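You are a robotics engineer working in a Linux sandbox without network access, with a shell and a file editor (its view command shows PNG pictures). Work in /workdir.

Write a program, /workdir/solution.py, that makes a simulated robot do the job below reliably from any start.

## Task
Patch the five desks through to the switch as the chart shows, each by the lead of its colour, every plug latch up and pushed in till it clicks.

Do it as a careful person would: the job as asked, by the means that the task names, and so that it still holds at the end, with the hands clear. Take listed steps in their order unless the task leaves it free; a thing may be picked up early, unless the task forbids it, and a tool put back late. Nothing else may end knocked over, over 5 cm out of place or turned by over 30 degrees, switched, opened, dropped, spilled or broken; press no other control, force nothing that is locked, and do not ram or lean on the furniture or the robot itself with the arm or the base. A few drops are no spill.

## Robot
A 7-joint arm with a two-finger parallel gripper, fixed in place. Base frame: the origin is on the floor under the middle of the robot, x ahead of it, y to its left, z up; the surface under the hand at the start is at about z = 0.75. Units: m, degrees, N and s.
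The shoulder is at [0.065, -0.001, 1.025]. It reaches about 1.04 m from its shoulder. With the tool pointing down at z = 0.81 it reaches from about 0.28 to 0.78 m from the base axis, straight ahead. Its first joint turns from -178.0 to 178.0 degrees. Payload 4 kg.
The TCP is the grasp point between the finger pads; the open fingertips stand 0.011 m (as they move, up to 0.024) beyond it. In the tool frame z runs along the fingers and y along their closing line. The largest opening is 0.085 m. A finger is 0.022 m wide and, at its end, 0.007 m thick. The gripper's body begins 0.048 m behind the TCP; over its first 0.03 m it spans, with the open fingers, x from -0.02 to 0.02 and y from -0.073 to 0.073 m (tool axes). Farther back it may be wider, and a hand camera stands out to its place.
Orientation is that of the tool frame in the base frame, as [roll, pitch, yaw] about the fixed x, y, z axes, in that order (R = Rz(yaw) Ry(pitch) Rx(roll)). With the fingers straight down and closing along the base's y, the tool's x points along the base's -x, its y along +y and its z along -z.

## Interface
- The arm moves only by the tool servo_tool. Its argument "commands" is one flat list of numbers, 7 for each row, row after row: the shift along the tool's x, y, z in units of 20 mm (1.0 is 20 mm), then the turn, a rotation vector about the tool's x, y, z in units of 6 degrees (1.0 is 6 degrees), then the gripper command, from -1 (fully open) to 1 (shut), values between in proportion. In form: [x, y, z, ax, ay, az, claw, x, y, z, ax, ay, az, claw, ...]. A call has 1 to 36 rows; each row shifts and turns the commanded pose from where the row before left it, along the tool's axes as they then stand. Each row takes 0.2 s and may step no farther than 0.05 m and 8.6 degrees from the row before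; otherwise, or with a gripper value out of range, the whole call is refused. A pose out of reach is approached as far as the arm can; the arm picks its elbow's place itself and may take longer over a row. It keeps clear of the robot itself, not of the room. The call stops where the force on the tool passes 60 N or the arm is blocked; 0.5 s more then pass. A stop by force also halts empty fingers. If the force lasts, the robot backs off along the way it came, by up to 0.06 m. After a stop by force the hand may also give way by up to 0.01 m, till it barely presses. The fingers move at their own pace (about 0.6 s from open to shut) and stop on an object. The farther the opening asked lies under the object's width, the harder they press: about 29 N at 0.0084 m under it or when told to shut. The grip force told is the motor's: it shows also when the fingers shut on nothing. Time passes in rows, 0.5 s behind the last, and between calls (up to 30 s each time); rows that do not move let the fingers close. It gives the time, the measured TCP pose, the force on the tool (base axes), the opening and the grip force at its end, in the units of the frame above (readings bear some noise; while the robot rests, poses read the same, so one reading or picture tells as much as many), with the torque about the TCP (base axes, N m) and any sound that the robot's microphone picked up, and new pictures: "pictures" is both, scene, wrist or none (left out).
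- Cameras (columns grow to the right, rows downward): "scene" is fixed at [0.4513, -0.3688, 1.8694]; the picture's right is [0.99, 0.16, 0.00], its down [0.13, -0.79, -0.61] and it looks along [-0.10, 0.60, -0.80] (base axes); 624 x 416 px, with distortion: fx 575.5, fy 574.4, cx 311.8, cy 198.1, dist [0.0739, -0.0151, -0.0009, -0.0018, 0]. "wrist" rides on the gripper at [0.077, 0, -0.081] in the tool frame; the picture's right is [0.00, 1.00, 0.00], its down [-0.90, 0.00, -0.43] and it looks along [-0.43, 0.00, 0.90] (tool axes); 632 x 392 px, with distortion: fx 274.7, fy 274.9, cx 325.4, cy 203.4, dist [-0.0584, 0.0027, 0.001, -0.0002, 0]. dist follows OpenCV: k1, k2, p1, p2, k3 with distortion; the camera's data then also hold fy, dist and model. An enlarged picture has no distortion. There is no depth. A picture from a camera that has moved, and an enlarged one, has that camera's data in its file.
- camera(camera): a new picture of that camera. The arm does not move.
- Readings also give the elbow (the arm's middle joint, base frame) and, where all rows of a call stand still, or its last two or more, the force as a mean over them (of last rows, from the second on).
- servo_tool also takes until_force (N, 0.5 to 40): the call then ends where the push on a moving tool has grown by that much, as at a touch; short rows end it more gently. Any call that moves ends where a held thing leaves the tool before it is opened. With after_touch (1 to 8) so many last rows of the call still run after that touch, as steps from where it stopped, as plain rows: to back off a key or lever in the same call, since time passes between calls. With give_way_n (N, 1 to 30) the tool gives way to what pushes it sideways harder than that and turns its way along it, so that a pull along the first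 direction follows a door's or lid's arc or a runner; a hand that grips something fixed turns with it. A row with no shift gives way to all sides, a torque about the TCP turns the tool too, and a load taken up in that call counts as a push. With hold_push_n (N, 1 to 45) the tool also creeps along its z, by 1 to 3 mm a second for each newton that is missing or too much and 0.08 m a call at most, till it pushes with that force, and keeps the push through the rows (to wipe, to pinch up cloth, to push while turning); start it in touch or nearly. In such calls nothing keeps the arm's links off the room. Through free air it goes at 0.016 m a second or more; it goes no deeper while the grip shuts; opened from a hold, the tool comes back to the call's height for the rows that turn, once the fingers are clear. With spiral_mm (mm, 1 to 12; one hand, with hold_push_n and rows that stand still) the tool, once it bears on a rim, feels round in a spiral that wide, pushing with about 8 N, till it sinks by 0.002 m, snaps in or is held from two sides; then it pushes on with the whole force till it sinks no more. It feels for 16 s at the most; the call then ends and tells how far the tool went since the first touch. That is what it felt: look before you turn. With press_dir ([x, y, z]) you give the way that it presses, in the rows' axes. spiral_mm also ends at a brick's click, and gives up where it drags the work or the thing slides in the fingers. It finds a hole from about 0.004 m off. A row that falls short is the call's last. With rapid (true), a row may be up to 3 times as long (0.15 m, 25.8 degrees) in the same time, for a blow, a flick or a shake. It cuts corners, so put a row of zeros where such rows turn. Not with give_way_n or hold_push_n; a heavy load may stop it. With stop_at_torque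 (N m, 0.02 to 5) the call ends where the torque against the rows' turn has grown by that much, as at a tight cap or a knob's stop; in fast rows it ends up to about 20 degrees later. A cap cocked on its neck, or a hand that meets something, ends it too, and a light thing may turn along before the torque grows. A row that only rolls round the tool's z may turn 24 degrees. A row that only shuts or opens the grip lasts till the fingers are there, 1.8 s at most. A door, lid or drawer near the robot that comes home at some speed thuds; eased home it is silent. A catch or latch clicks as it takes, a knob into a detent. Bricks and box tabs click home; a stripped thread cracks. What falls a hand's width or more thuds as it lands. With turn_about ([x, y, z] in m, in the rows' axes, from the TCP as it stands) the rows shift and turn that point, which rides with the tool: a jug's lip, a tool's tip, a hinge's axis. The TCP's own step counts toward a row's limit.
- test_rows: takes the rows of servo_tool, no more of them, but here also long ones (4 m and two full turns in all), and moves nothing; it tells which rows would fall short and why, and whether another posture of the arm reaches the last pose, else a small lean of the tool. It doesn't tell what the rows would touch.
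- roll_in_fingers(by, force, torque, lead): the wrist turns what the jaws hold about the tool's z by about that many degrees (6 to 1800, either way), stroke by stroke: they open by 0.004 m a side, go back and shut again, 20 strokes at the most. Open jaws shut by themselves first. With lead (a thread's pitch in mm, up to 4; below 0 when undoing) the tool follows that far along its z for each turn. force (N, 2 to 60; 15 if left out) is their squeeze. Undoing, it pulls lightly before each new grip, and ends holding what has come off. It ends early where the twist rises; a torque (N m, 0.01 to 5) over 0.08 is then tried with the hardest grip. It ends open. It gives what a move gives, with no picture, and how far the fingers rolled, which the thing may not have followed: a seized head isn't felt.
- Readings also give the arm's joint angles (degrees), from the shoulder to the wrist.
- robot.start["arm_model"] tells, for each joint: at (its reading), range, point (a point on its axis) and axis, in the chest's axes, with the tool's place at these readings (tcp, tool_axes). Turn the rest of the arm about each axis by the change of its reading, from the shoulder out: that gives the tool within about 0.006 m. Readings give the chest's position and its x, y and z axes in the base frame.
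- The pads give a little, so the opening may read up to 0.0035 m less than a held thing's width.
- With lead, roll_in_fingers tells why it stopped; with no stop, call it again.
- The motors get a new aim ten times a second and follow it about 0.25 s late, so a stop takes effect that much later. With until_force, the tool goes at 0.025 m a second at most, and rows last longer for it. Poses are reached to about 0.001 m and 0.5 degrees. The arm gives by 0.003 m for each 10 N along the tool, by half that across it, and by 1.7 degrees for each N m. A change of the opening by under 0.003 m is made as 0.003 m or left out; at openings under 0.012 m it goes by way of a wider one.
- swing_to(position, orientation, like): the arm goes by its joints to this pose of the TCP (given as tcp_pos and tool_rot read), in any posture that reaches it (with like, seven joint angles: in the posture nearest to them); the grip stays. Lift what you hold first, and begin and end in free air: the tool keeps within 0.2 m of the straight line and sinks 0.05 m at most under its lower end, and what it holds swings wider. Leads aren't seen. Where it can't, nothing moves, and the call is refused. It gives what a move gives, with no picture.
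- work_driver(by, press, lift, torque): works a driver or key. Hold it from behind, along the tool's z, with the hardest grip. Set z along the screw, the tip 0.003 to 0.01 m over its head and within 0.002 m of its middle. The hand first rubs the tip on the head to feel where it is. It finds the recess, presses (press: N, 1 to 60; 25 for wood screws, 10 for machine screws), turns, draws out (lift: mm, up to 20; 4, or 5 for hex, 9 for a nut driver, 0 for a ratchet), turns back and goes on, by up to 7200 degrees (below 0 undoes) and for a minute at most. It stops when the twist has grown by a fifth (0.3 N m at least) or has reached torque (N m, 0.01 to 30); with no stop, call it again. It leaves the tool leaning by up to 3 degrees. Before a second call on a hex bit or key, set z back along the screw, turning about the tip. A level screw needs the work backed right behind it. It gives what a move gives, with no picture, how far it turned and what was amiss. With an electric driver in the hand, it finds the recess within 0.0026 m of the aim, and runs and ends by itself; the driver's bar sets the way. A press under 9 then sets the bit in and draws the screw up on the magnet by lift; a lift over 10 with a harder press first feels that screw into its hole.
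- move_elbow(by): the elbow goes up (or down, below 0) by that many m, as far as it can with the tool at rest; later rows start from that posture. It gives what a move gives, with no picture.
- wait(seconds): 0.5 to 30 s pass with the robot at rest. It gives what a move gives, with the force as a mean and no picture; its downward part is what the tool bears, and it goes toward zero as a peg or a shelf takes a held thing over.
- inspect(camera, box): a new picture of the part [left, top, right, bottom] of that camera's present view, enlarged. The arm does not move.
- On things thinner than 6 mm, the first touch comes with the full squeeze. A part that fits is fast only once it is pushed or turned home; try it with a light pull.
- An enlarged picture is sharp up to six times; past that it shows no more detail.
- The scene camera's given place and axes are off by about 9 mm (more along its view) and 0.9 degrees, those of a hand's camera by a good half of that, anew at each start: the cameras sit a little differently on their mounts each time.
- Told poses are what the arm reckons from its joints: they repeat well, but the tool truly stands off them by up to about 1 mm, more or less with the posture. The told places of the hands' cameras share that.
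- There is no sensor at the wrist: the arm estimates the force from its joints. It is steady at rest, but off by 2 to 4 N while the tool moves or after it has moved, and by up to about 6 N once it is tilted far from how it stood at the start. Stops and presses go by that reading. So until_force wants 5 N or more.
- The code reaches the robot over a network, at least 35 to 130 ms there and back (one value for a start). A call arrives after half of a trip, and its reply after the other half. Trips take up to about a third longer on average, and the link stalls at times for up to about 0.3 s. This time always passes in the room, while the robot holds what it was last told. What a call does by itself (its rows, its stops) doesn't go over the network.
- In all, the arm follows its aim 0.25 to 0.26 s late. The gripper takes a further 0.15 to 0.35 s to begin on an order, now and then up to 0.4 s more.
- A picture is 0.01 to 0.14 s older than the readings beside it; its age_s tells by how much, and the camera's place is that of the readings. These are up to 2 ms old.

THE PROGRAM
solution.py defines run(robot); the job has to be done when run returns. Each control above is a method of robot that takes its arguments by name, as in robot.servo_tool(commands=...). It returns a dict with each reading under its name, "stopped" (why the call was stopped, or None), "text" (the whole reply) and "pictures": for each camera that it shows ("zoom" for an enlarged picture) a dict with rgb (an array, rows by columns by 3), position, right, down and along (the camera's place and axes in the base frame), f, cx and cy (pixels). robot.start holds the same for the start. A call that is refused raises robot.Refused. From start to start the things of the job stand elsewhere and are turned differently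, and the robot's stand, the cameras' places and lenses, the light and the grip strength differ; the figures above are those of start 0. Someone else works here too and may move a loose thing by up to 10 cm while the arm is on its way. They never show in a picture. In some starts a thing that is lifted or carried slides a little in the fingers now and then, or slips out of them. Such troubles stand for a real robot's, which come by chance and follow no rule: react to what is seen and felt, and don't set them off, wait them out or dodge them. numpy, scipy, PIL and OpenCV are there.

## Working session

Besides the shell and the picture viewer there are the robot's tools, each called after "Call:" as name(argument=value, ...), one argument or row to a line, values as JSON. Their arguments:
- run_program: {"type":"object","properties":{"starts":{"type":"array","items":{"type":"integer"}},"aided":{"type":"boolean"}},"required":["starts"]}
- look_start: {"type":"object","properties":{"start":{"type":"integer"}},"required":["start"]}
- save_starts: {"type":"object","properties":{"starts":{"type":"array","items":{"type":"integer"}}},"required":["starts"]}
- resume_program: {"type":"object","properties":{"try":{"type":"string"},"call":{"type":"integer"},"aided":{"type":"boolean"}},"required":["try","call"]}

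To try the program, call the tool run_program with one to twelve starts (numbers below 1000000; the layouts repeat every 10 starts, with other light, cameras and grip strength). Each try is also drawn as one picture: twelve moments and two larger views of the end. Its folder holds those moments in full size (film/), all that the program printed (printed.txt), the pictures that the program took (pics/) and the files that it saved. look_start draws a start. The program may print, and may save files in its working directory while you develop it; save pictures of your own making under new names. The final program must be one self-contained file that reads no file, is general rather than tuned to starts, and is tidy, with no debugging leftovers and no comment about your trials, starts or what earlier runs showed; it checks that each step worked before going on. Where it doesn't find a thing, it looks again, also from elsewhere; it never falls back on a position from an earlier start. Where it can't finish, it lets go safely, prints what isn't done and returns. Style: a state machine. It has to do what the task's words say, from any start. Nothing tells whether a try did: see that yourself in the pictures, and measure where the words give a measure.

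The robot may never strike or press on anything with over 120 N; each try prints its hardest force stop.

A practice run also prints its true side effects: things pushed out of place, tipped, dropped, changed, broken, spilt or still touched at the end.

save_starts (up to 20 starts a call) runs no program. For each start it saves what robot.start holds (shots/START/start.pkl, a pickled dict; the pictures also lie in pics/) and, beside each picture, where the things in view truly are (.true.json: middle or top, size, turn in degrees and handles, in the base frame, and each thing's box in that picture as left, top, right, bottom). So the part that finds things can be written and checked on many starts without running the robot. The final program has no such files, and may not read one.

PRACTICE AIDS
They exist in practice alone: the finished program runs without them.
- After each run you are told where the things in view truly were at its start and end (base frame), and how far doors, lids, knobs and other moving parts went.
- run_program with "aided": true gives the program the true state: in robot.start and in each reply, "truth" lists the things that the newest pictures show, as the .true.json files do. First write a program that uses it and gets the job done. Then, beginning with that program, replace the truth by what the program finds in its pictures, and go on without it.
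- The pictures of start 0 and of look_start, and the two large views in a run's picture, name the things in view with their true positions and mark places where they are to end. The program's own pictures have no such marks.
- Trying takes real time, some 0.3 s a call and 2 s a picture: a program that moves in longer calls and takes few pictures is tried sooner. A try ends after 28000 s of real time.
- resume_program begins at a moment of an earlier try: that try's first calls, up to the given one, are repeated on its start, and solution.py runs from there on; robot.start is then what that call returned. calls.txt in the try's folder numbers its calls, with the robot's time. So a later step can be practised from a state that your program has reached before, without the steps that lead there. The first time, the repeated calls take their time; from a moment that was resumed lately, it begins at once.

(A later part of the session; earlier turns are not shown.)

```bash
cd /workdir && wc -l src/*.py && cat src/a_head.py src/b_arm.py
```

```text
   81 src/a_head.py
  133 src/b_arm.py
   74 src/c_cam.py
  182 src/d_box.py
  115 src/e_read.py
  318 src/f_plug.py
  210 src/g_grasp.py
  596 src/h_job.py
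 1709 total
"""Patch five desks through to a switch as the patch chart shows.

The wrist camera finds the two boxes, calibrates its own mount on their jacks and labels, and
reads the chart.  Then, plug by plug: look, grip from above, carry, measure plug and jack in one
picture, push till the latch clicks, let go.  `Job` is the state machine.
"""
import math
from collections import Counter
from dataclasses import dataclass, field
from enum import Enum, auto
from itertools import combinations, permutations, product

import cv2
import numpy as np
from scipy import ndimage
from scipy.optimize import least_squares
from scipy.spatial.transform import Rotation

MM = 0.001
UP = np.array([0.0, 0.0, 1.0])
TABLE_Z = 0.75
LEADS = 5

# The boxes.  Heights are above the table.
PORTS, PITCH = 6, 38 * MM
BOX_WIDTH, BOX_DEPTH, BOX_HEIGHT = 249 * MM, 105 * MM, 60 * MM
JACK_HEIGHT, FRAME_HEIGHT = 30 * MM, 30.9 * MM
FRAME_SIZE, LABEL_SIZE, LABEL_BACK = (19.2 * MM, 18.9 * MM), (33.4 * MM, 22.5 * MM), 15.1 * MM

# A plug, from the middle of its coloured boot: x toward the nose, z toward the latch.
BOOT = np.array([12.2, 7.0, 6.0]) * MM
NOSE = np.array([30.2, 5.85, 4.05]) * MM
TAIL = -22.4 * MM
SEATED = 13.5 * MM
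CABLE_LENGTH, CABLE_WIDTH = 0.555, 4.6 * MM

# The hand.
FULL_GAP, OPEN = 85 * MM, 22 * MM
TIP, HOVER = 24.5 * MM, 100 * MM
# Its outline beside the jaws: height over the fingertips, and how far it stands out from a pad.
HAND = np.array([[0, 7.5], [6, 10], [12, 13], [39, 14], [46, 29], [60, 37], [80, 48]]) * MM

# The arm: its shoulder, the way from its wrist to the TCP, and how far it gives for each newton.
SHOULDER = np.array([0.065, 0.0, 1.025])
WRIST, GIVE = 0.31, 0.3 * MM


def unit(v):
    return np.asarray(v, float) / np.linalg.norm(v)


def wrap(degrees):
    return (degrees + 180) % 360 - 180


def bearing(v):
    return math.degrees(math.atan2(v[1], v[0]))


def level_axes(heading):
    """Columns: ahead, left and up, for a heading in degrees."""
    return Rotation.from_euler("z", heading, degrees=True).as_matrix()


def tool_axes(heading, lean=0.0):
    """Fingers down, or leaning ahead; they close across the heading and the camera is behind."""
    return Rotation.from_euler("yz", [180 - lean, heading], degrees=True).as_matrix()


def rectangle(middle, a, b):
    return np.array([middle - a - b, middle + a - b, middle + a + b, middle - a + b])


def stretch(pos, heading=0.0, lean=0.0):
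    """How far the wrist is from the shoulder.  The elbow is straight at 0.73."""
    return np.linalg.norm(pos - WRIST * tool_axes(heading, lean)[:, 2] - SHOULDER)


def lean_for(pos, heading, most=16):
    """The least lean that brings the pose within easy reach."""
    return min(range(0, most + 1, 4), key=lambda lean: max(stretch(pos, heading, lean), 0.695))
class Arm:
    """Absolute moves on top of the robot's relative rows."""

    def __init__(self, robot):
        self.robot = robot
        self.claw = -1.0
        self.heard = ""
        self.note(robot.start)
        self.aim_here()

    def note(self, reply):
        self.pos = np.array(reply["tcp_pos"], float)
        self.axes = Rotation.from_euler("xyz", reply["tool_rot"], degrees=True).as_matrix()
        self.force = np.array(reply["contact_force"], float)
        self.gap = reply["finger_gap"]
        self.joints = reply["joint angles"]
        self.stopped = reply["stopped"]
        self.fell_short = any(key.startswith("out of reach") for key in reply)
        self.heard += str(reply.get("heard") or "")

    def aim_here(self):
        self.aim, self.aim_axes = self.pos.copy(), self.axes.copy()

    @property
    def heading(self):
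        return bearing(self.aim_axes[:, 1]) - 90

    @property
    def lean(self):
        z = self.aim_axes[:, 2]
        return math.degrees(math.atan2(z @ level_axes(self.heading)[:, 0], -z[2]))

    def follow(self, poses, rest=1, **options):
        """Runs through the poses, one row each.  True if nothing stopped the move."""
        while poses:
            batch, poses = poses[:34], poses[34:]
            rows, pos, axes = [], self.aim, self.aim_axes
            for to, to_axes in batch:
                turn = Rotation.from_matrix(axes.T @ to_axes).as_rotvec(degrees=True)
                rows += [*(axes.T @ (to - pos) / 0.02), *(turn / 6), self.claw]
                pos, axes = to, to_axes
            if not poses:
                rows += [0, 0, 0, 0, 0, 0, self.claw] * rest
            self.note(self.robot.servo_tool(commands=[float(r) for r in rows], **options))
            if self.stopped and "row's line" in self.stopped:
                way = unit(pos - self.aim)
                self.aim = self.aim + way * ((self.pos - self.aim) @ way)
                return False
            if self.stopped or self.fell_short:
                self.aim_here()
                return False
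            self.aim, self.aim_axes = pos.copy(), axes.copy()
        if np.linalg.norm(self.force) < 6:
            # The commanded pose isn't reported; unloaded readings scatter round it.
            slip = Rotation.from_matrix(self.aim_axes.T @ self.axes).as_rotvec()
            self.aim = self.aim + 0.3 * (self.pos - self.aim)
            self.aim_axes = self.aim_axes @ Rotation.from_rotvec(0.3 * slip).as_matrix()
        return True

    def line(self, to, axes=None, step=0.03, **options):
        """A straight move, with at most a small turn."""
        axes = self.aim_axes if axes is None else axes
        turn = Rotation.from_matrix(self.aim_axes.T @ axes).as_rotvec()
        n = max(1, math.ceil(np.linalg.norm(to - self.aim) / step),
                math.ceil(math.degrees(np.linalg.norm(turn)) / 5))
        return self.follow([(self.aim + (to - self.aim) * s,
                             self.aim_axes @ Rotation.from_rotvec(turn * s).as_matrix())
                            for s in np.arange(1, n + 1) / n], **options)

    def turn_to(self, to, heading):
        """The turn to that pose which doesn't pass the heading that faces the robot."""
        before, after = bearing(self.aim - SHOULDER), bearing(to - SHOULDER)
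        return wrap(heading - after) - wrap(self.heading - before) + wrap(after - before)

    def travel(self, to, heading, lean=0.0, step=0.04, spin=7.5, **options):
        """A move with any turn."""
        turn, tilt = self.turn_to(to, heading), lean - self.lean
        roll = Rotation.from_matrix(tool_axes(self.heading, self.lean).T @ self.aim_axes)
        angle = math.hypot(turn, tilt) + math.degrees(roll.magnitude())
        n = max(1, math.ceil(np.linalg.norm(to - self.aim) / step), math.ceil(angle / spin))
        return self.follow([(self.aim + (to - self.aim) * s,
                             tool_axes(self.heading + turn * s, self.lean + tilt * s)
                             @ Rotation.from_rotvec(roll.as_rotvec() * (1 - s)).as_matrix())
                            for s in np.arange(1, n + 1) / n], rest=2, **options)

    def rise_to(self, z, step=0.03):
        return self.aim[2] >= z or self.line(np.append(self.aim[:2], z), step=step, rest=0)

    def touch(self, way, force=6.0):
        """Moves along `way` till it meets something.  True if it did."""
        return not self.line(self.aim + way, step=4 * MM, rest=0, until_force=force)

    def open_to(self, gap):
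        claw = 1 - 2 * gap / FULL_GAP
        if claw != self.claw:
            self.claw = claw
            self.follow([(self.aim, self.aim_axes)], rest=0)

    def press(self, way, force, rows, **options):
        """Pushes along `way` (base axes) with a steady force."""
        if self.follow([(self.aim, self.aim_axes)] * rows, rest=0, hold_push_n=force,
                       press_dir=[float(v) for v in self.aim_axes.T @ way], **options):
            self.aim = self.aim + way * ((self.pos - self.aim - GIVE * self.force) @ way)

    def relax(self, way):
        """Takes a push along `way` off."""
        self.line(self.aim + way * (GIVE * self.force @ way), step=6 * MM)

    def reset_posture(self):
        """Elbow up, and the last joint mid-range when the camera is behind the fingers."""
        azimuth = bearing(self.pos - SHOULDER)
        first = 1 if self.joints[2] > 0 else -1
        for reach, height, lean in ((0.42, 1.12, 0), (0.5, 1.15, 20), (0.35, 1.2, 10), (0.58, 1.25, 50)):
            for side in (first, -first):
                pos = SHOULDER * [1, 1, 0] + level_axes(azimuth) @ [reach, 0, height]
                rot = Rotation.from_matrix(tool_axes(azimuth, lean)).as_euler("xyz", degrees=True)
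                like = [azimuth + side * 20, 25, side * 30, 85, side * 160, -75, 0]
                try:
                    self.note(self.robot.swing_to(position=pos.tolist(), orientation=rot.tolist(), like=like))
                except self.robot.Refused:
                    continue
                self.aim_here()
                if self.joints[5] < 0:
                    return True
        return False

    def raise_elbow(self):
        try:
            self.note(self.robot.move_elbow(by=0.3))
        except self.robot.Refused:
            pass
```

```bash
cd /workdir && cat src/h_job.py
```

```text
class State(Enum):
    SURVEY = auto()
    CALIBRATE = auto()
    READ = auto()
    CHOOSE = auto()
    INSPECT = auto()
    GRIP = auto()
    LIFT = auto()
    CARRY = auto()
    ALIGN = auto()
    ENTER = auto()
    PUSH = auto()
    RELEASE = auto()
    TOW = auto()
    REGRIP = auto()
    SET_DOWN = auto()
    PUT_BACK = auto()
    LET_GO = auto()
    TURN_OVER = auto()
    CHECK = auto()
    RETIRE = auto()
    DONE = auto()


@dataclass(eq=False)
class Socket:
    """A jack that the chart wants filled."""
    lead: int
    box: Box
    index: int
    name: str
    filled: bool = False
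    clicked: bool = False
    pushes: int = 0

    def seat(self):
        return Plug(self.lead, self.box.port(self.index, back=SEATED - NOSE[0]), self.box.axes)

    @property
    def lean(self):
        """How the hand has to lean to push a plug in here."""
        return lean_for(self.box.port(self.index, 50 * MM), self.box.heading)

    def vacate(self):
        self.filled, self.clicked, self.pushes = False, False, 0


STANDOFF = 19 * MM
IN_FINGERS = np.array([0.8 * MM, 1 * MM, 2 * MM, 0.005, 0.1, 0.005])  # How far off a held plug may sit.
MAX_SURVEYS, MAX_ROUNDS, MAX_PUSHES, MAX_FAULTS = 3, 40, 3, 8


class Job:
    def __init__(self, robot):
        self.robot = robot
        self.arm = Arm(robot)
        self.eye = Eye(robot, self.arm)
        self.boxes, self.views, self.sockets, self.snags = [], [], [], []
        self.surveys, self.rounds, self.searches, self.faults = 0, 0, 0, 0
        self.plug = None
        self.tries, self.turnings = Counter(), {}
        self.over = [set() for _ in range(LEADS)]

    def run(self):
        state = State.SURVEY
        while state is not State.DONE:
            try:
                state = self.step(state)
            except Exception as trouble:
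                state = self.recover(state, trouble)
        if not self.sockets:
            print("Not done: the boxes or the chart could not be made out.")
        for socket in self.sockets:
            if not socket.filled:
                print("Not done:", socket.name)

    def step(self, state):
        return getattr(self, state.name.lower())()

    def recover(self, state, trouble):
        """After a refused call or a picture that made no sense: lets go safely and starts afresh."""
        print(f"{state.name} was given up: {trouble!r}")
        self.faults += 1
        self.arm.aim_here()
        if state is State.RETIRE:
            return State.DONE
        if self.plug:
            self.snags.append(self.plug)
        if state in (State.LIFT, State.CARRY, State.ALIGN, State.TURN_OVER):
            return State.SET_DOWN
        return State.LET_GO

    # Finding the boxes and reading the chart.

    def survey(self):
        """Sweeps the table for the two boxes; each further sweep looks from elsewhere."""
        self.surveys += 1
        if self.surveys > MAX_SURVEYS:
            return State.RETIRE
        self.arm.open_to(OPEN)
        if self.arm.joints[5] > 0 or self.surveys > 1:
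            self.arm.reset_posture()
        self.boxes, self.views = [], []
        start = bearing(self.arm.pos - SHOULDER)
        reach, lean, distance = ((0.6, 15, 0.38), (0.7, 25, 0.42), (0.5, 5, 0.4))[self.surveys - 1]
        for azimuth in sorted(range(-35 - 10 * self.surveys, 96 + 10 * self.surveys, 30), key=lambda a: abs(a - start)):
            self.eye.face(SHOULDER * [1, 1, 0] + level_axes(azimuth) @ [reach, 0, TABLE_Z + BOX_HEIGHT], azimuth, lean, distance)
            for box in find_boxes(self.eye.shoot()):
                if all(np.linalg.norm(box.foot - other.foot) > 0.1 for other in self.boxes):
                    self.boxes.append(box)
            if len(self.boxes) == 2:
                self.boxes.sort(key=lambda box: -bearing(box.foot))
                return State.CALIBRATE
        return State.SURVEY

    def calibrate(self):
        for k, turn, lean, distance, slant in [(0, 0, 25, 0.27, 15), (0, 80, 0, 0.28, 12), (0, -65, 5, 0.30, 12),
                                               (1, -90, 0, 0.28, 12), (1, 0, 30, 0.27, 15), (1, 60, 5, 0.30, 12)]:
            box = self.boxes[k]
            self.eye.face(box.foot + UP * 45 * MM, box.heading + turn + 5 * (self.surveys - 1), lean, distance, slant)
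            view = self.eye.shoot(box.marks(), 20)
            self.views.append((view, bright_quads(view)))
            self.eye.mount, self.boxes, counts, miss = calibrate(self.views, self.boxes, self.eye.mount)
        self.say("calibrated", counts, miss)
        return State.READ if min(counts) >= 2 * PORTS and miss < 0.6 else State.SURVEY

    def read(self):
        """Reads the labels and the chart, from one place after another, till they agree."""
        bench = self.bench = Bench(self.boxes)
        views = [view for view, _ in self.views]
        self.stand_back()
        white = bench.survey_table(self.eye.shoot())
        ahead, left, _ = bench.axes.T
        for side, lean, distance in ((0, 40, 0.42), (0.03, 50, 0.42), (-0.06, 45, 0.4), (0, 35, 0.48)):
            for box in self.boxes:
                box.names = read_labels(views, box)
            middle = bench.spot(0.17, side, 0.14)
            self.eye.face(middle, bench.heading, lean, distance)
            rows = read_chart(self.eye.shoot(rectangle(middle, left * 0.2, ahead * 0.06 + UP * 0.12)), white, self.boxes)
            self.say("chart", bench.depth, [(a, round(b), c) for a, b, c in rows])
            self.sockets = self.sockets_for(rows)
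            if self.sockets:
                self.palette = Palette(white, [hue for _, hue, _ in rows])
                return State.CHOOSE
            for box in self.boxes:
                self.eye.face(box.port(2.5, BOX_HEIGHT, LABEL_BACK), box.heading, lean - 30, 0.28)
                views.append(self.eye.shoot(box.marks(), 20))
        return State.SURVEY

    def sockets_for(self, rows):
        """The jacks that the chart's rows name; none unless each row joins one box to the other."""
        names = [name for desk, _, port in rows for name in (desk, port)]
        if len(rows) != LEADS or None in names or len(set(names)) < len(names):
            return []
        for boxes in (self.boxes, self.boxes[::-1]):
            if all(box.names.count(name) == 1 for box, name in zip(boxes * LEADS, names)):
                return [Socket(lead, box, box.names.index(name), f"{colour_name(hue)} lead in {name}")
                        for lead, (desk, hue, port) in enumerate(rows) for box, name in zip(boxes, (desk, port))]
        return []

    # Choosing a plug.

    def stand_back(self, side=0.0):
        """Takes the hand high above the table, from where the camera sees all of it."""
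        arm, bench = self.arm, self.bench
        pose = bench.spot(-0.165, side, 0.35), bench.heading, -6
        arm.rise_to(bench.table + 0.13)
        if not arm.travel(*pose) or abs(arm.joints[2]) > 120:
            arm.reset_posture()
            arm.travel(*pose)
        if abs(arm.joints[2]) > 70:
            arm.raise_elbow()

    def seated(self):
        return [socket.seat() for socket in self.sockets if socket.filled]

    def anchor(self, lead):
        """The lead's plug that is in its jack already, or None."""
        return next((plug for plug in self.seated() if plug.lead == lead), None)

    def overview(self):
        bench, side = self.bench, (0, 0.15, -0.15)[self.searches % 3]
        self.stand_back(side)
        ahead, left, _ = bench.axes.T
        views = [self.eye.shoot(rectangle(bench.spot(-0.15, side + half), left * 0.14, ahead * 0.16)) for half in (0.12, -0.12)]
        views.append(self.eye.shoot())
        return Plan(views, self.palette, bench, self.seated(), bench.spot(-0.15, side), bench.axes, (0.24, 0.55), MM)

    def failures(self, plug):
        """How often the plug has been tried in vain where it lies now."""
        return sum(old.lead == plug.lead and np.linalg.norm(old.pos - plug.pos) < 15 * MM for old in self.snags)

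    def snag(self, state):
        self.snags.append(self.plug)
        return state

    def next_lead(self, loose):
        """The first of the order in which the leads get least in each other's way.  Worst is to
        lift a lead that lies under another, as that hauls it along."""
        def cost(first, later):
            seats = [socket.seat() for socket in self.sockets if socket.lead == first]
            return (hindrance(self.plan, seats, loose[later]) + 10 * (later in self.over[first])
                    + 5 * bool(self.anchor(later)) + 6 * (self.tries[first] // 6))

        costs = {pair: cost(*pair) for pair in permutations(loose, 2)}
        nearest_first = sorted(loose, key=lambda lead: min(self.bench.room(plug.pos) for plug in loose[lead]))
        order = min(permutations(nearest_first), key=lambda leads: sum(costs[pair] for pair in combinations(leads, 2)))
        self.say("order", order, self.over)
        # A lead that is woven into this one gets one end plugged in before it can be hauled away.
        woven = self.over[order[0]] if self.anchor(order[0]) else ()
        return next((lead for lead in order if lead in woven and not self.anchor(lead) and self.tries[lead] < 4), order[0])

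    def choose(self):
        self.rounds += 1
        empty = [socket for socket in self.sockets if not socket.filled]
        if not empty or self.rounds > MAX_ROUNDS:
            return State.CHECK
        self.plan = self.overview()
        loose = {lead: self.plan.loose_plugs(lead) for lead in {socket.lead for socket in empty}}
        self.searches = 0 if all(loose.values()) else self.searches + 1
        loose = {lead: plugs for lead, plugs in loose.items() if plugs}
        if not loose:
            return State.CHOOSE
        for lead, plugs in loose.items():
            # A crossing that was seen once counts for as long as the two leads touch.
            self.over[lead] = self.over[lead].union(*map(self.plan.on_top, plugs)) & self.plan.touching(lead) & set(loose)
        lead = self.next_lead(loose)
        self.tries[lead] += 1
        plugs, sockets = loose[lead], sorted((s for s in empty if s.lead == lead), key=lambda s: -bearing(s.box.foot))
        # The left plug of a pair goes to the left box, so that the lead isn't crossed; the jack
        # that is nearer to the cable comes first, as that leaves the other plug where it lies.
        pairs = zip(sorted(plugs, key=winding, reverse=True), sockets) if len(plugs) == 2 else product(plugs, sockets)
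        self.plug, self.socket = min(pairs, key=lambda pair: (
            self.failures(pair[0]) // 2, np.linalg.norm(pair[0].cable.mean(0) - pair[1].seat().pos)))
        self.others = [plug for plugs in loose.values() for plug in plugs if plug is not self.plug]
        self.pinned = bool(self.over[lead] or self.plan.on_top(self.plug, 0.1))
        in_reach = can_reach(self.plug.pos, self.plug.heading) and self.bench.to_edge(self.plug.pos) > 0
        return State.INSPECT if in_reach and self.failures(self.plug) % 2 == 0 else State.TOW

    def look_down(self, point, heading):
        """Stands the camera above the point and a little behind it."""
        lean = lean_for(self.bench.above(point + level_axes(heading)[:, 0] * 45 * MM, HOVER + 15 * MM), heading)
        self.eye.face(point, heading, lean, (self.bench.table + 0.196 - point[2]) / math.cos(math.radians(10 + lean)), 10)

    def inspect(self):
        """A close look, and the choice of a grasp."""
        plug = self.plug
        self.look_down(plug.pos, plug.heading)
        view = self.eye.shoot(rectangle(plug.at(-15 * MM), plug.axes[:, 0] * 50 * MM, plug.axes[:, 1] * 50 * MM))
        near = Plan([view], self.palette, self.bench, self.seated(), plug.pos, plug.axes, (80 * MM, 60 * MM), 0.5 * MM)
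        doubt, likeness = (10 * MM, 0.9) if plug.score else (25 * MM, 0.7)
        found = [p for p in near.search(plug.lead)
                 if np.linalg.norm(p.pos - plug.pos) < doubt and p.axes[:, 0] @ plug.axes[:, 0] > likeness]
        if not found:
            return self.snag(State.CHOOSE if plug.score else State.TOW)
        leads = self.palette.classify(view)
        self.plug = fit_plug(view, leads, found[0], np.array([3 * MM, 3 * MM, 1 * MM, 0.02, 0.03, 0.1]))
        self.plug.cable = plug.cable
        self.grasp = plan_grasp(near, self.plug, self.others, self.socket.lean)
        self.covered = is_covered(near, self.plug)
        self.latch_up = latch_notch(view, leads, self.plug) > 1.2 * MM
        self.say("near", self.plug, "notch", latch_notch(view, leads, self.plug), "covered", self.covered, self.grasp)
        return State.GRIP if self.grasp and self.plug.score > 0.3 else self.snag(State.TOW)

    # Picking it up.

    def come_down(self, grasp):
        """Lowers the open fingers till they touch.  Returns how far that is above the table."""
        arm = self.arm
        arm.open_to(grasp.gap)
        if (arm.line(self.bench.above(grasp.landing, HOVER), grasp.axes, rest=0)
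                and arm.line(grasp.landing + UP * 40 * MM, step=20 * MM)):
            arm.touch(-UP * 52 * MM, 7)
        return arm.pos[2] - grasp.pos[2]

    def grip(self):
        arm, plug, grasp = self.arm, self.plug, self.grasp
        height = self.come_down(grasp)
        self.say("touched", height)
        if abs(height) > 6.5 * MM:
            return self.snag(State.CHOOSE)
        arm.line(grasp.pos + UP * (height + 0.8 * MM), step=6 * MM, until_force=10)
        arm.open_to(0)
        if arm.gap > 2 * BOOT[1] + 2 * MM and height < 3 * MM:
            # A cable lies beside the boot: grip above it.
            arm.open_to(grasp.gap)
            arm.line(arm.aim + UP * 4.7 * MM)
            arm.open_to(0)
        self.say("shut", arm.gap, (arm.pos - grasp.pos) @ plug.axes)
        on_its_side = abs(arm.gap - 2 * BOOT[2]) < 0.8 * MM
        if abs(arm.gap - 2 * BOOT[1]) > 1.2 * MM and not on_its_side:
            arm.open_to(grasp.gap)
            return self.snag(State.CHOOSE)
        local = arm.axes.T @ (self.bench.above(plug.pos, BOOT[2] + abs(arm.axes[2, 1]) * 5 * MM) - arm.pos)
        self.held = local * [1, 0, 1], tool_axes(0, self.socket.lean).T
        if self.covered or grasp.run_up:
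            back = arm.aim - plug.axes[:, 0] * 45 * MM + UP * 6 * MM
            if hand_is_clear(self.plan, back, arm.aim_axes, arm.gap):
                arm.line(back, step=10 * MM, rest=0)
        self.lying = "on its side" if on_its_side else None
        return State.LIFT

    def lead_through(self, stops):
        """Carries the plug through points and headings.  False if its cable holds it back."""
        for to, heading in stops:
            self.arm.travel(to, heading, self.socket.lean, step=0.02, spin=6, until_force=12)
            if self.arm.stopped:
                return False
        return True

    def lift(self):
        """Lifts the plug, and looks for its latch if that didn't show on the table."""
        if not self.lead_through([(self.bench.above(self.arm.aim, HOVER), self.arm.heading)]) or self.arm.gap < BOOT[2]:
            return State.PUT_BACK
        if not self.latch_up and not self.lying:
            view = self.eye.shoot(self.in_hand().hull(10 * MM))
            leads = self.palette.classify(view)
            plug = fit_plug(view, leads, self.in_hand(), 2 * IN_FINGERS, reach=6 * MM)
            self.say("lifted", plug, latch_notch(view, leads, plug))
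            if latch_notch(view, leads, plug) < 0.3 * MM:
                self.lying = "upside down"
        # A half-patched lead has no twist where it lies as it will in the end: its plug is turned there.
        return State.TURN_OVER if self.lying and not self.anchor(self.plug.lead) else State.CARRY

    def in_hand(self):
        return Plug(self.plug.lead, self.arm.pos + self.arm.axes @ self.held[0], self.arm.axes @ self.held[1])

    def holds_plug(self):
        return abs(self.arm.gap - 2 * BOOT[1]) < 3 * MM

    def pose_at(self, depth):
        """The tool's pose that has the held plug square to the jack, its tip that deep in it."""
        box = self.socket.box
        axes = box.axes @ self.held[1].T
        return self.jack + box.axes[:, 0] * (depth - NOSE[0]) - axes @ self.held[0], axes

    def depth(self):
        return (self.in_hand().at(NOSE[0]) - self.jack) @ self.socket.box.axes[:, 0]

    def arch_from(self, anchor):
        """Points and headings that lift a half-patched lead off the table and lay it down from above."""
        arm, box = self.arm, self.socket.box
        ahead, left, _ = box.axes.T
        span = (self.jack - anchor) @ left
        side, lifted = np.sign(span), self.bench.above(arm.aim, 0.25) - anchor
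        last = anchor + left * (span + side * 0.07) - ahead * 0.09 + UP * 0.09
        turn = arm.turn_to(last, box.heading + side * 45)
        return [(anchor + lifted * min(1, 0.85 * CABLE_LENGTH / np.linalg.norm(lifted)), arm.heading),
                (anchor + left * side * 0.1 - ahead * 0.15 + UP * 0.38, arm.heading + turn / 2), (last, arm.heading + turn)]

    def carry(self):
        arm, socket, bench = self.arm, self.socket, self.bench
        self.jack, self.misses = socket.box.port(socket.index), 0
        pos, axes = self.pose_at(-STANDOFF)
        anchor = self.anchor(socket.lead)
        self.say("pinned", self.pinned and bool(anchor))
        if anchor and not self.pinned and not self.lead_through(self.arch_from(anchor.at(TAIL))):
            # The cable runs under another after all: go on low.
            arm.line(bench.above(arm.aim, max(HOVER, arm.aim[2] - bench.table - 0.15)))
        if not self.lead_through([(bench.above(pos, HOVER), socket.box.heading)]):
            return State.PUT_BACK
        if self.lying:
            return State.TURN_OVER
        if arm.line(pos, axes, step=0.015, rest=2):
            self.say("carried", arm.force @ socket.box.axes, arm.gap)
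            return State.ALIGN
        return self.snag(State.SET_DOWN)

    # Plugging it in.

    def align(self):
        """Measures the plug in the fingers and the jack in one picture."""
        arm, box = self.arm, self.socket.box
        guess = self.in_hand()
        frame = rectangle(self.jack, box.axes[:, 1] * 13 * MM, UP * 15 * MM)
        view = self.eye.shoot(np.vstack([guess.hull(4 * MM), frame]))
        leads = self.palette.classify(view)
        rough = fit_plug(view, leads, guess, 2 * IN_FINGERS, reach=6 * MM)
        nose = nose_tip(view, rough)
        plug = fit_plug(view, leads, guess, IN_FINGERS, nose=nose, start=rough)
        jack = locate_jack(view, box, self.socket.index)
        self.say("align", plug, (plug.pos - guess.pos) @ guess.axes / MM, nose is not None, jack is not None and (jack - self.jack) @ box.axes / MM, latch_notch(view, leads, plug))
        if plug.score < 0.25 or not self.holds_plug():
            return State.SET_DOWN
        pitch = Rotation.from_matrix(tool_axes(0) @ arm.axes.T @ plug.axes).as_rotvec(degrees=True)[1]
        self.held = arm.axes.T @ (plug.pos - arm.pos), tool_axes(0, pitch).T
        self.sight = arm.axes.T @ unit(plug.at(NOSE[0]) - view.pos)
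        if jack is not None:
            self.jack = jack
        if abs(pitch - self.socket.lean) > 17 or not hand_is_clear(self.plan, *self.pose_at(SEATED - 4 * MM), arm.gap, 0):
            return State.SET_DOWN
        return State.ENTER

    def enter(self):
        """Brings the nose into the jack's mouth."""
        arm, ahead = self.arm, self.socket.box.axes[:, 0]
        arm.heard = ""
        arm.line(*self.pose_at(-5 * MM), step=6 * MM)
        arm.touch(ahead * (SEATED + 8 * MM), 8)
        met = self.depth()
        self.say("met", met)
        if self.holds_plug() and met < 3 * MM:
            self.misses += 1
            if self.misses == 1 and -10 * MM < met < -1.2 * MM:
                # The picture gave the nose's line of sight; the touch tells how far along it the nose is.
                self.held = self.held[0] - self.sight * met / (arm.axes @ self.sight @ ahead), self.held[1]
                arm.line(arm.aim - ahead * 5 * MM, rest=0)
                return State.ENTER
            arm.press(ahead, 15, 10, spiral_mm=3)
            self.say("spiral", self.depth())
            if self.depth() > 3 * MM:
                self.square_up()
        if self.holds_plug() and self.depth() > 2.5 * MM:
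            return State.PUSH
        arm.line(*self.pose_at(-STANDOFF), step=8 * MM, rest=2)
        return State.ALIGN if self.misses < 4 and self.holds_plug() else State.SET_DOWN

    def square_up(self):
        """Feeling for the mouth leaves the plug askew: turns it square about its nose."""
        depth = self.depth()
        self.jack = self.in_hand().at(NOSE[0]) - self.socket.box.axes[:, 0] * depth
        self.arm.line(*self.pose_at(depth - 0.5 * MM))

    def push(self):
        """Presses harder and harder till the latch clicks, then once more to the stop."""
        arm, socket = self.arm, self.socket
        ahead = socket.box.axes[:, 0]
        for force in (17, 24, 31, 38, 45)[:2 if socket.clicked else 4 + (socket.pushes > 0)]:
            arm.press(ahead, force, 9)
            self.say("pressed", force, self.depth(), arm.force @ socket.box.axes, arm.heard)
            if "snap" in arm.heard:
                arm.press(ahead, force, 5)
                break
        arm.relax(ahead)
        self.say("home", self.depth(), arm.force @ socket.box.axes)
        socket.pushes += 1
        if not socket.clicked and "snap" not in arm.heard and socket.pushes >= MAX_PUSHES:
            if arm.line(*self.pose_at(-STANDOFF), step=4 * MM, until_force=20):
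                socket.vacate()
                return State.SET_DOWN
        return State.RELEASE

    def release(self):
        arm, socket = self.arm, self.socket
        arm.open_to(OPEN)
        arm.line(arm.aim - socket.box.axes[:, 0] * 3 * MM + UP * 5 * MM, rest=0)
        arm.line(self.bench.above(arm.aim, HOVER), tool_axes(socket.box.heading, socket.lean), rest=0)
        socket.clicked |= "snap" in arm.heard
        return State.REGRIP if self.judge(socket) else State.CHOOSE

    def judge(self, socket):
        """Looks at the jack, up to three times, and notes whether it is done.  True if its plug
        wants another push."""
        seat = socket.seat()
        for side, turn in ((0, 0), (25 * MM, 15), (-25 * MM, -15)):
            self.look_down(seat.at(0, side), socket.box.heading + turn)
            view = self.eye.shoot(seat.hull(12 * MM))
            leads = self.palette.classify(view)
            plug = fit_plug(view, leads, seat, np.array([6 * MM, 1.5 * MM, 0.3 * MM, 0.02, 0.03, 0.05]), reach=5 * MM)
            self.say("seat", plug, (plug.pos - seat.pos) @ seat.axes / MM, latch_notch(view, leads, plug))
            if plug.score > 0.35:
                break
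        else:
            socket.vacate()
            return False
        self.socket, self.plug = socket, plug
        short = (seat.pos - plug.pos) @ seat.axes[:, 0]
        if short > 3 * MM:
            socket.clicked = False
        if socket.clicked:
            socket.filled = short < 1.5 * MM or socket.pushes > 1
        else:
            socket.filled = short < 0.8 * MM and socket.pushes > 1 and latch_notch(view, leads, plug) > 0.6 * MM
        return not socket.filled

    def regrip(self):
        """Takes hold of a plug that sits in its jack, but not home."""
        arm, socket, plug = self.arm, self.socket, self.plug
        pos = plug.at(-5 * MM, 0, -4 * MM) - tool_axes(socket.box.heading, socket.lean)[:, 2] * TIP
        arm.heard = ""
        arm.travel(self.bench.above(pos, HOVER), socket.box.heading, socket.lean)
        if arm.line(pos, step=10 * MM, until_force=8):
            arm.open_to(0)
        if self.holds_plug():
            self.held = arm.axes.T @ (plug.pos - arm.pos), tool_axes(0, socket.lean).T
            self.jack = socket.box.port(socket.index)
            return State.PUSH
        socket.pushes += 1
        if socket.pushes <= MAX_PUSHES:
            return State.RELEASE
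        arm.open_to(OPEN)
        return State.CHOOSE

    # Getting at plugs that lie badly.

    def tow(self):
        """Draws a plug that the fingers can't get at into the open by its cable."""
        arm = self.arm
        tow = plan_tow(self.plan, self.plug, self.others, skip=self.failures(self.plug) // 2 * 3)
        self.say("tow", tow and ((tow[0].pos - self.bench.middle) @ self.bench.axes / MM, ("PULL", "SWING")[len(tow[1]) - 2], (tow[1][-1][0] - self.bench.middle) @ self.bench.axes / MM, round(tow[1][-1][1] - tow[0].heading)))
        if tow is None:
            return self.snag(State.CHOOSE)
        grasp, path = tow
        arm.rise_to(self.bench.table + HOVER)
        arm.travel(self.bench.above(grasp.pos, HOVER), grasp.heading)
        height = self.come_down(grasp)
        if abs(height) < 5.5 * MM:
            arm.line(arm.aim + UP * 0.6 * MM, rest=0)
            arm.open_to(0)
            self.say("touched", height, "shut", arm.gap)
            if 0.4 < arm.gap / CABLE_WIDTH < 1.7:
                for to, heading in path:
                    if not arm.travel(to, heading, step=10 * MM, spin=6, until_force=9):
                        break
                if hand_is_clear(self.plan, self.bench.above(arm.aim, TIP), arm.aim_axes, grasp.gap):
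                    arm.touch(self.bench.above(arm.aim, TIP - 5 * MM) - arm.aim)
            arm.open_to(grasp.gap)
        return self.snag(State.CHOOSE)

    def free_place(self, near, headings, fronts):
        """The clear bit of table for the held plug that is nearest to a point, and a heading for it.
        `fronts` are the millimetres that it may lie in front of the boxes."""
        bench, anchor = self.bench, self.anchor(self.plug.lead)
        image = np.where(self.plan.leads == self.plug.lead, 0, clutter(self.plan, self.others))
        places = (bench.spot(0, (near - bench.middle) @ bench.axes[:, 1], BOOT[2])
                  + patch(-np.array(fronts), range(-126, 127, 14)) @ bench.axes.T)
        return min(product(places, headings), key=lambda p: (
            crowding(self.plan, image, *p) + np.linalg.norm((p[0] - near)[:2]) / 0.08
            + 20 * bool(anchor and np.linalg.norm(p[0] - anchor.pos) > 0.8 * CABLE_LENGTH)))

    def lay_down(self, pos, heading, roll=0.0):
        arm, height = self.arm, HOVER - 10 * MM
        arm.rise_to(self.bench.table + height)
        arm.travel(self.bench.above(pos, height), heading, arm.lean, step=0.02, spin=6, until_force=12)
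        if arm.stopped:
            roll = 0
        axes = rolled_axes(arm.heading, arm.lean, roll)
        arm.line(arm.aim + (arm.aim_axes - axes) @ self.held[0], axes, until_force=15)
        arm.touch(-UP * (arm.aim[2] - self.bench.table))

    def set_down(self):
        """Lays the held plug on a free bit of table."""
        if self.arm.gap > 3 * MM:
            self.lay_down(*self.free_place(self.arm.aim, self.arm.heading + np.array([0, -30, 30]), range(90, 190, 14)))
        return State.LET_GO

    def put_back(self):
        """Takes a plug whose cable is caught back to where it lay."""
        if self.arm.gap > 3 * MM:
            self.lay_down(self.grasp.pos, self.grasp.heading)
        return self.snag(State.LET_GO)

    def let_go(self):
        if self.faults <= MAX_FAULTS + 1:
            self.arm.open_to(OPEN)
        if self.faults > MAX_FAULTS:
            return State.RETIRE
        return State.CHOOSE if self.sockets else State.SURVEY

    def turn_over(self):
        """Lays the held plug down on an edge, so that it tips onto its next side.  If it sprang
        back last time, that is the other edge."""
        arm, lead = self.arm, self.plug.lead
        lying, roll, repeats = self.turnings.get(lead, (None, 60, 0))
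        if lying == self.lying:
            roll, repeats = -roll, repeats + 1
        self.turnings[lead] = self.lying, roll, repeats
        self.lay_down(*self.free_place(arm.aim, self.bench.heading + np.array([0, -20, 20]), (130, 145, 160)), roll)
        arm.open_to(OPEN + 6 * MM)
        arm.line(arm.aim - arm.aim_axes[:, 2] * 30 * MM, step=6 * MM)
        arm.rise_to(self.bench.table + HOVER)
        arm.line(arm.aim, rolled_axes(arm.heading, 0, 0))
        return self.snag(State.CHOOSE) if repeats > 1 else State.CHOOSE

    # Finishing.

    def check(self):
        """A last look at every plug, as later work may have loosened one."""
        self.arm.rise_to(self.bench.table + HOVER)
        for socket in sorted(self.sockets, key=lambda s: bearing(s.seat().pos)):
            if socket.filled and self.judge(socket) and self.rounds <= MAX_ROUNDS:
                return State.REGRIP
        done = all(socket.filled for socket in self.sockets)
        return State.RETIRE if done or self.rounds > MAX_ROUNDS else State.CHOOSE

    def retire(self):
        if self.sockets:
            self.stand_back()
        return State.DONE

    def say(self, *what):
        pass


def run(robot):
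    Job(robot).run()
```

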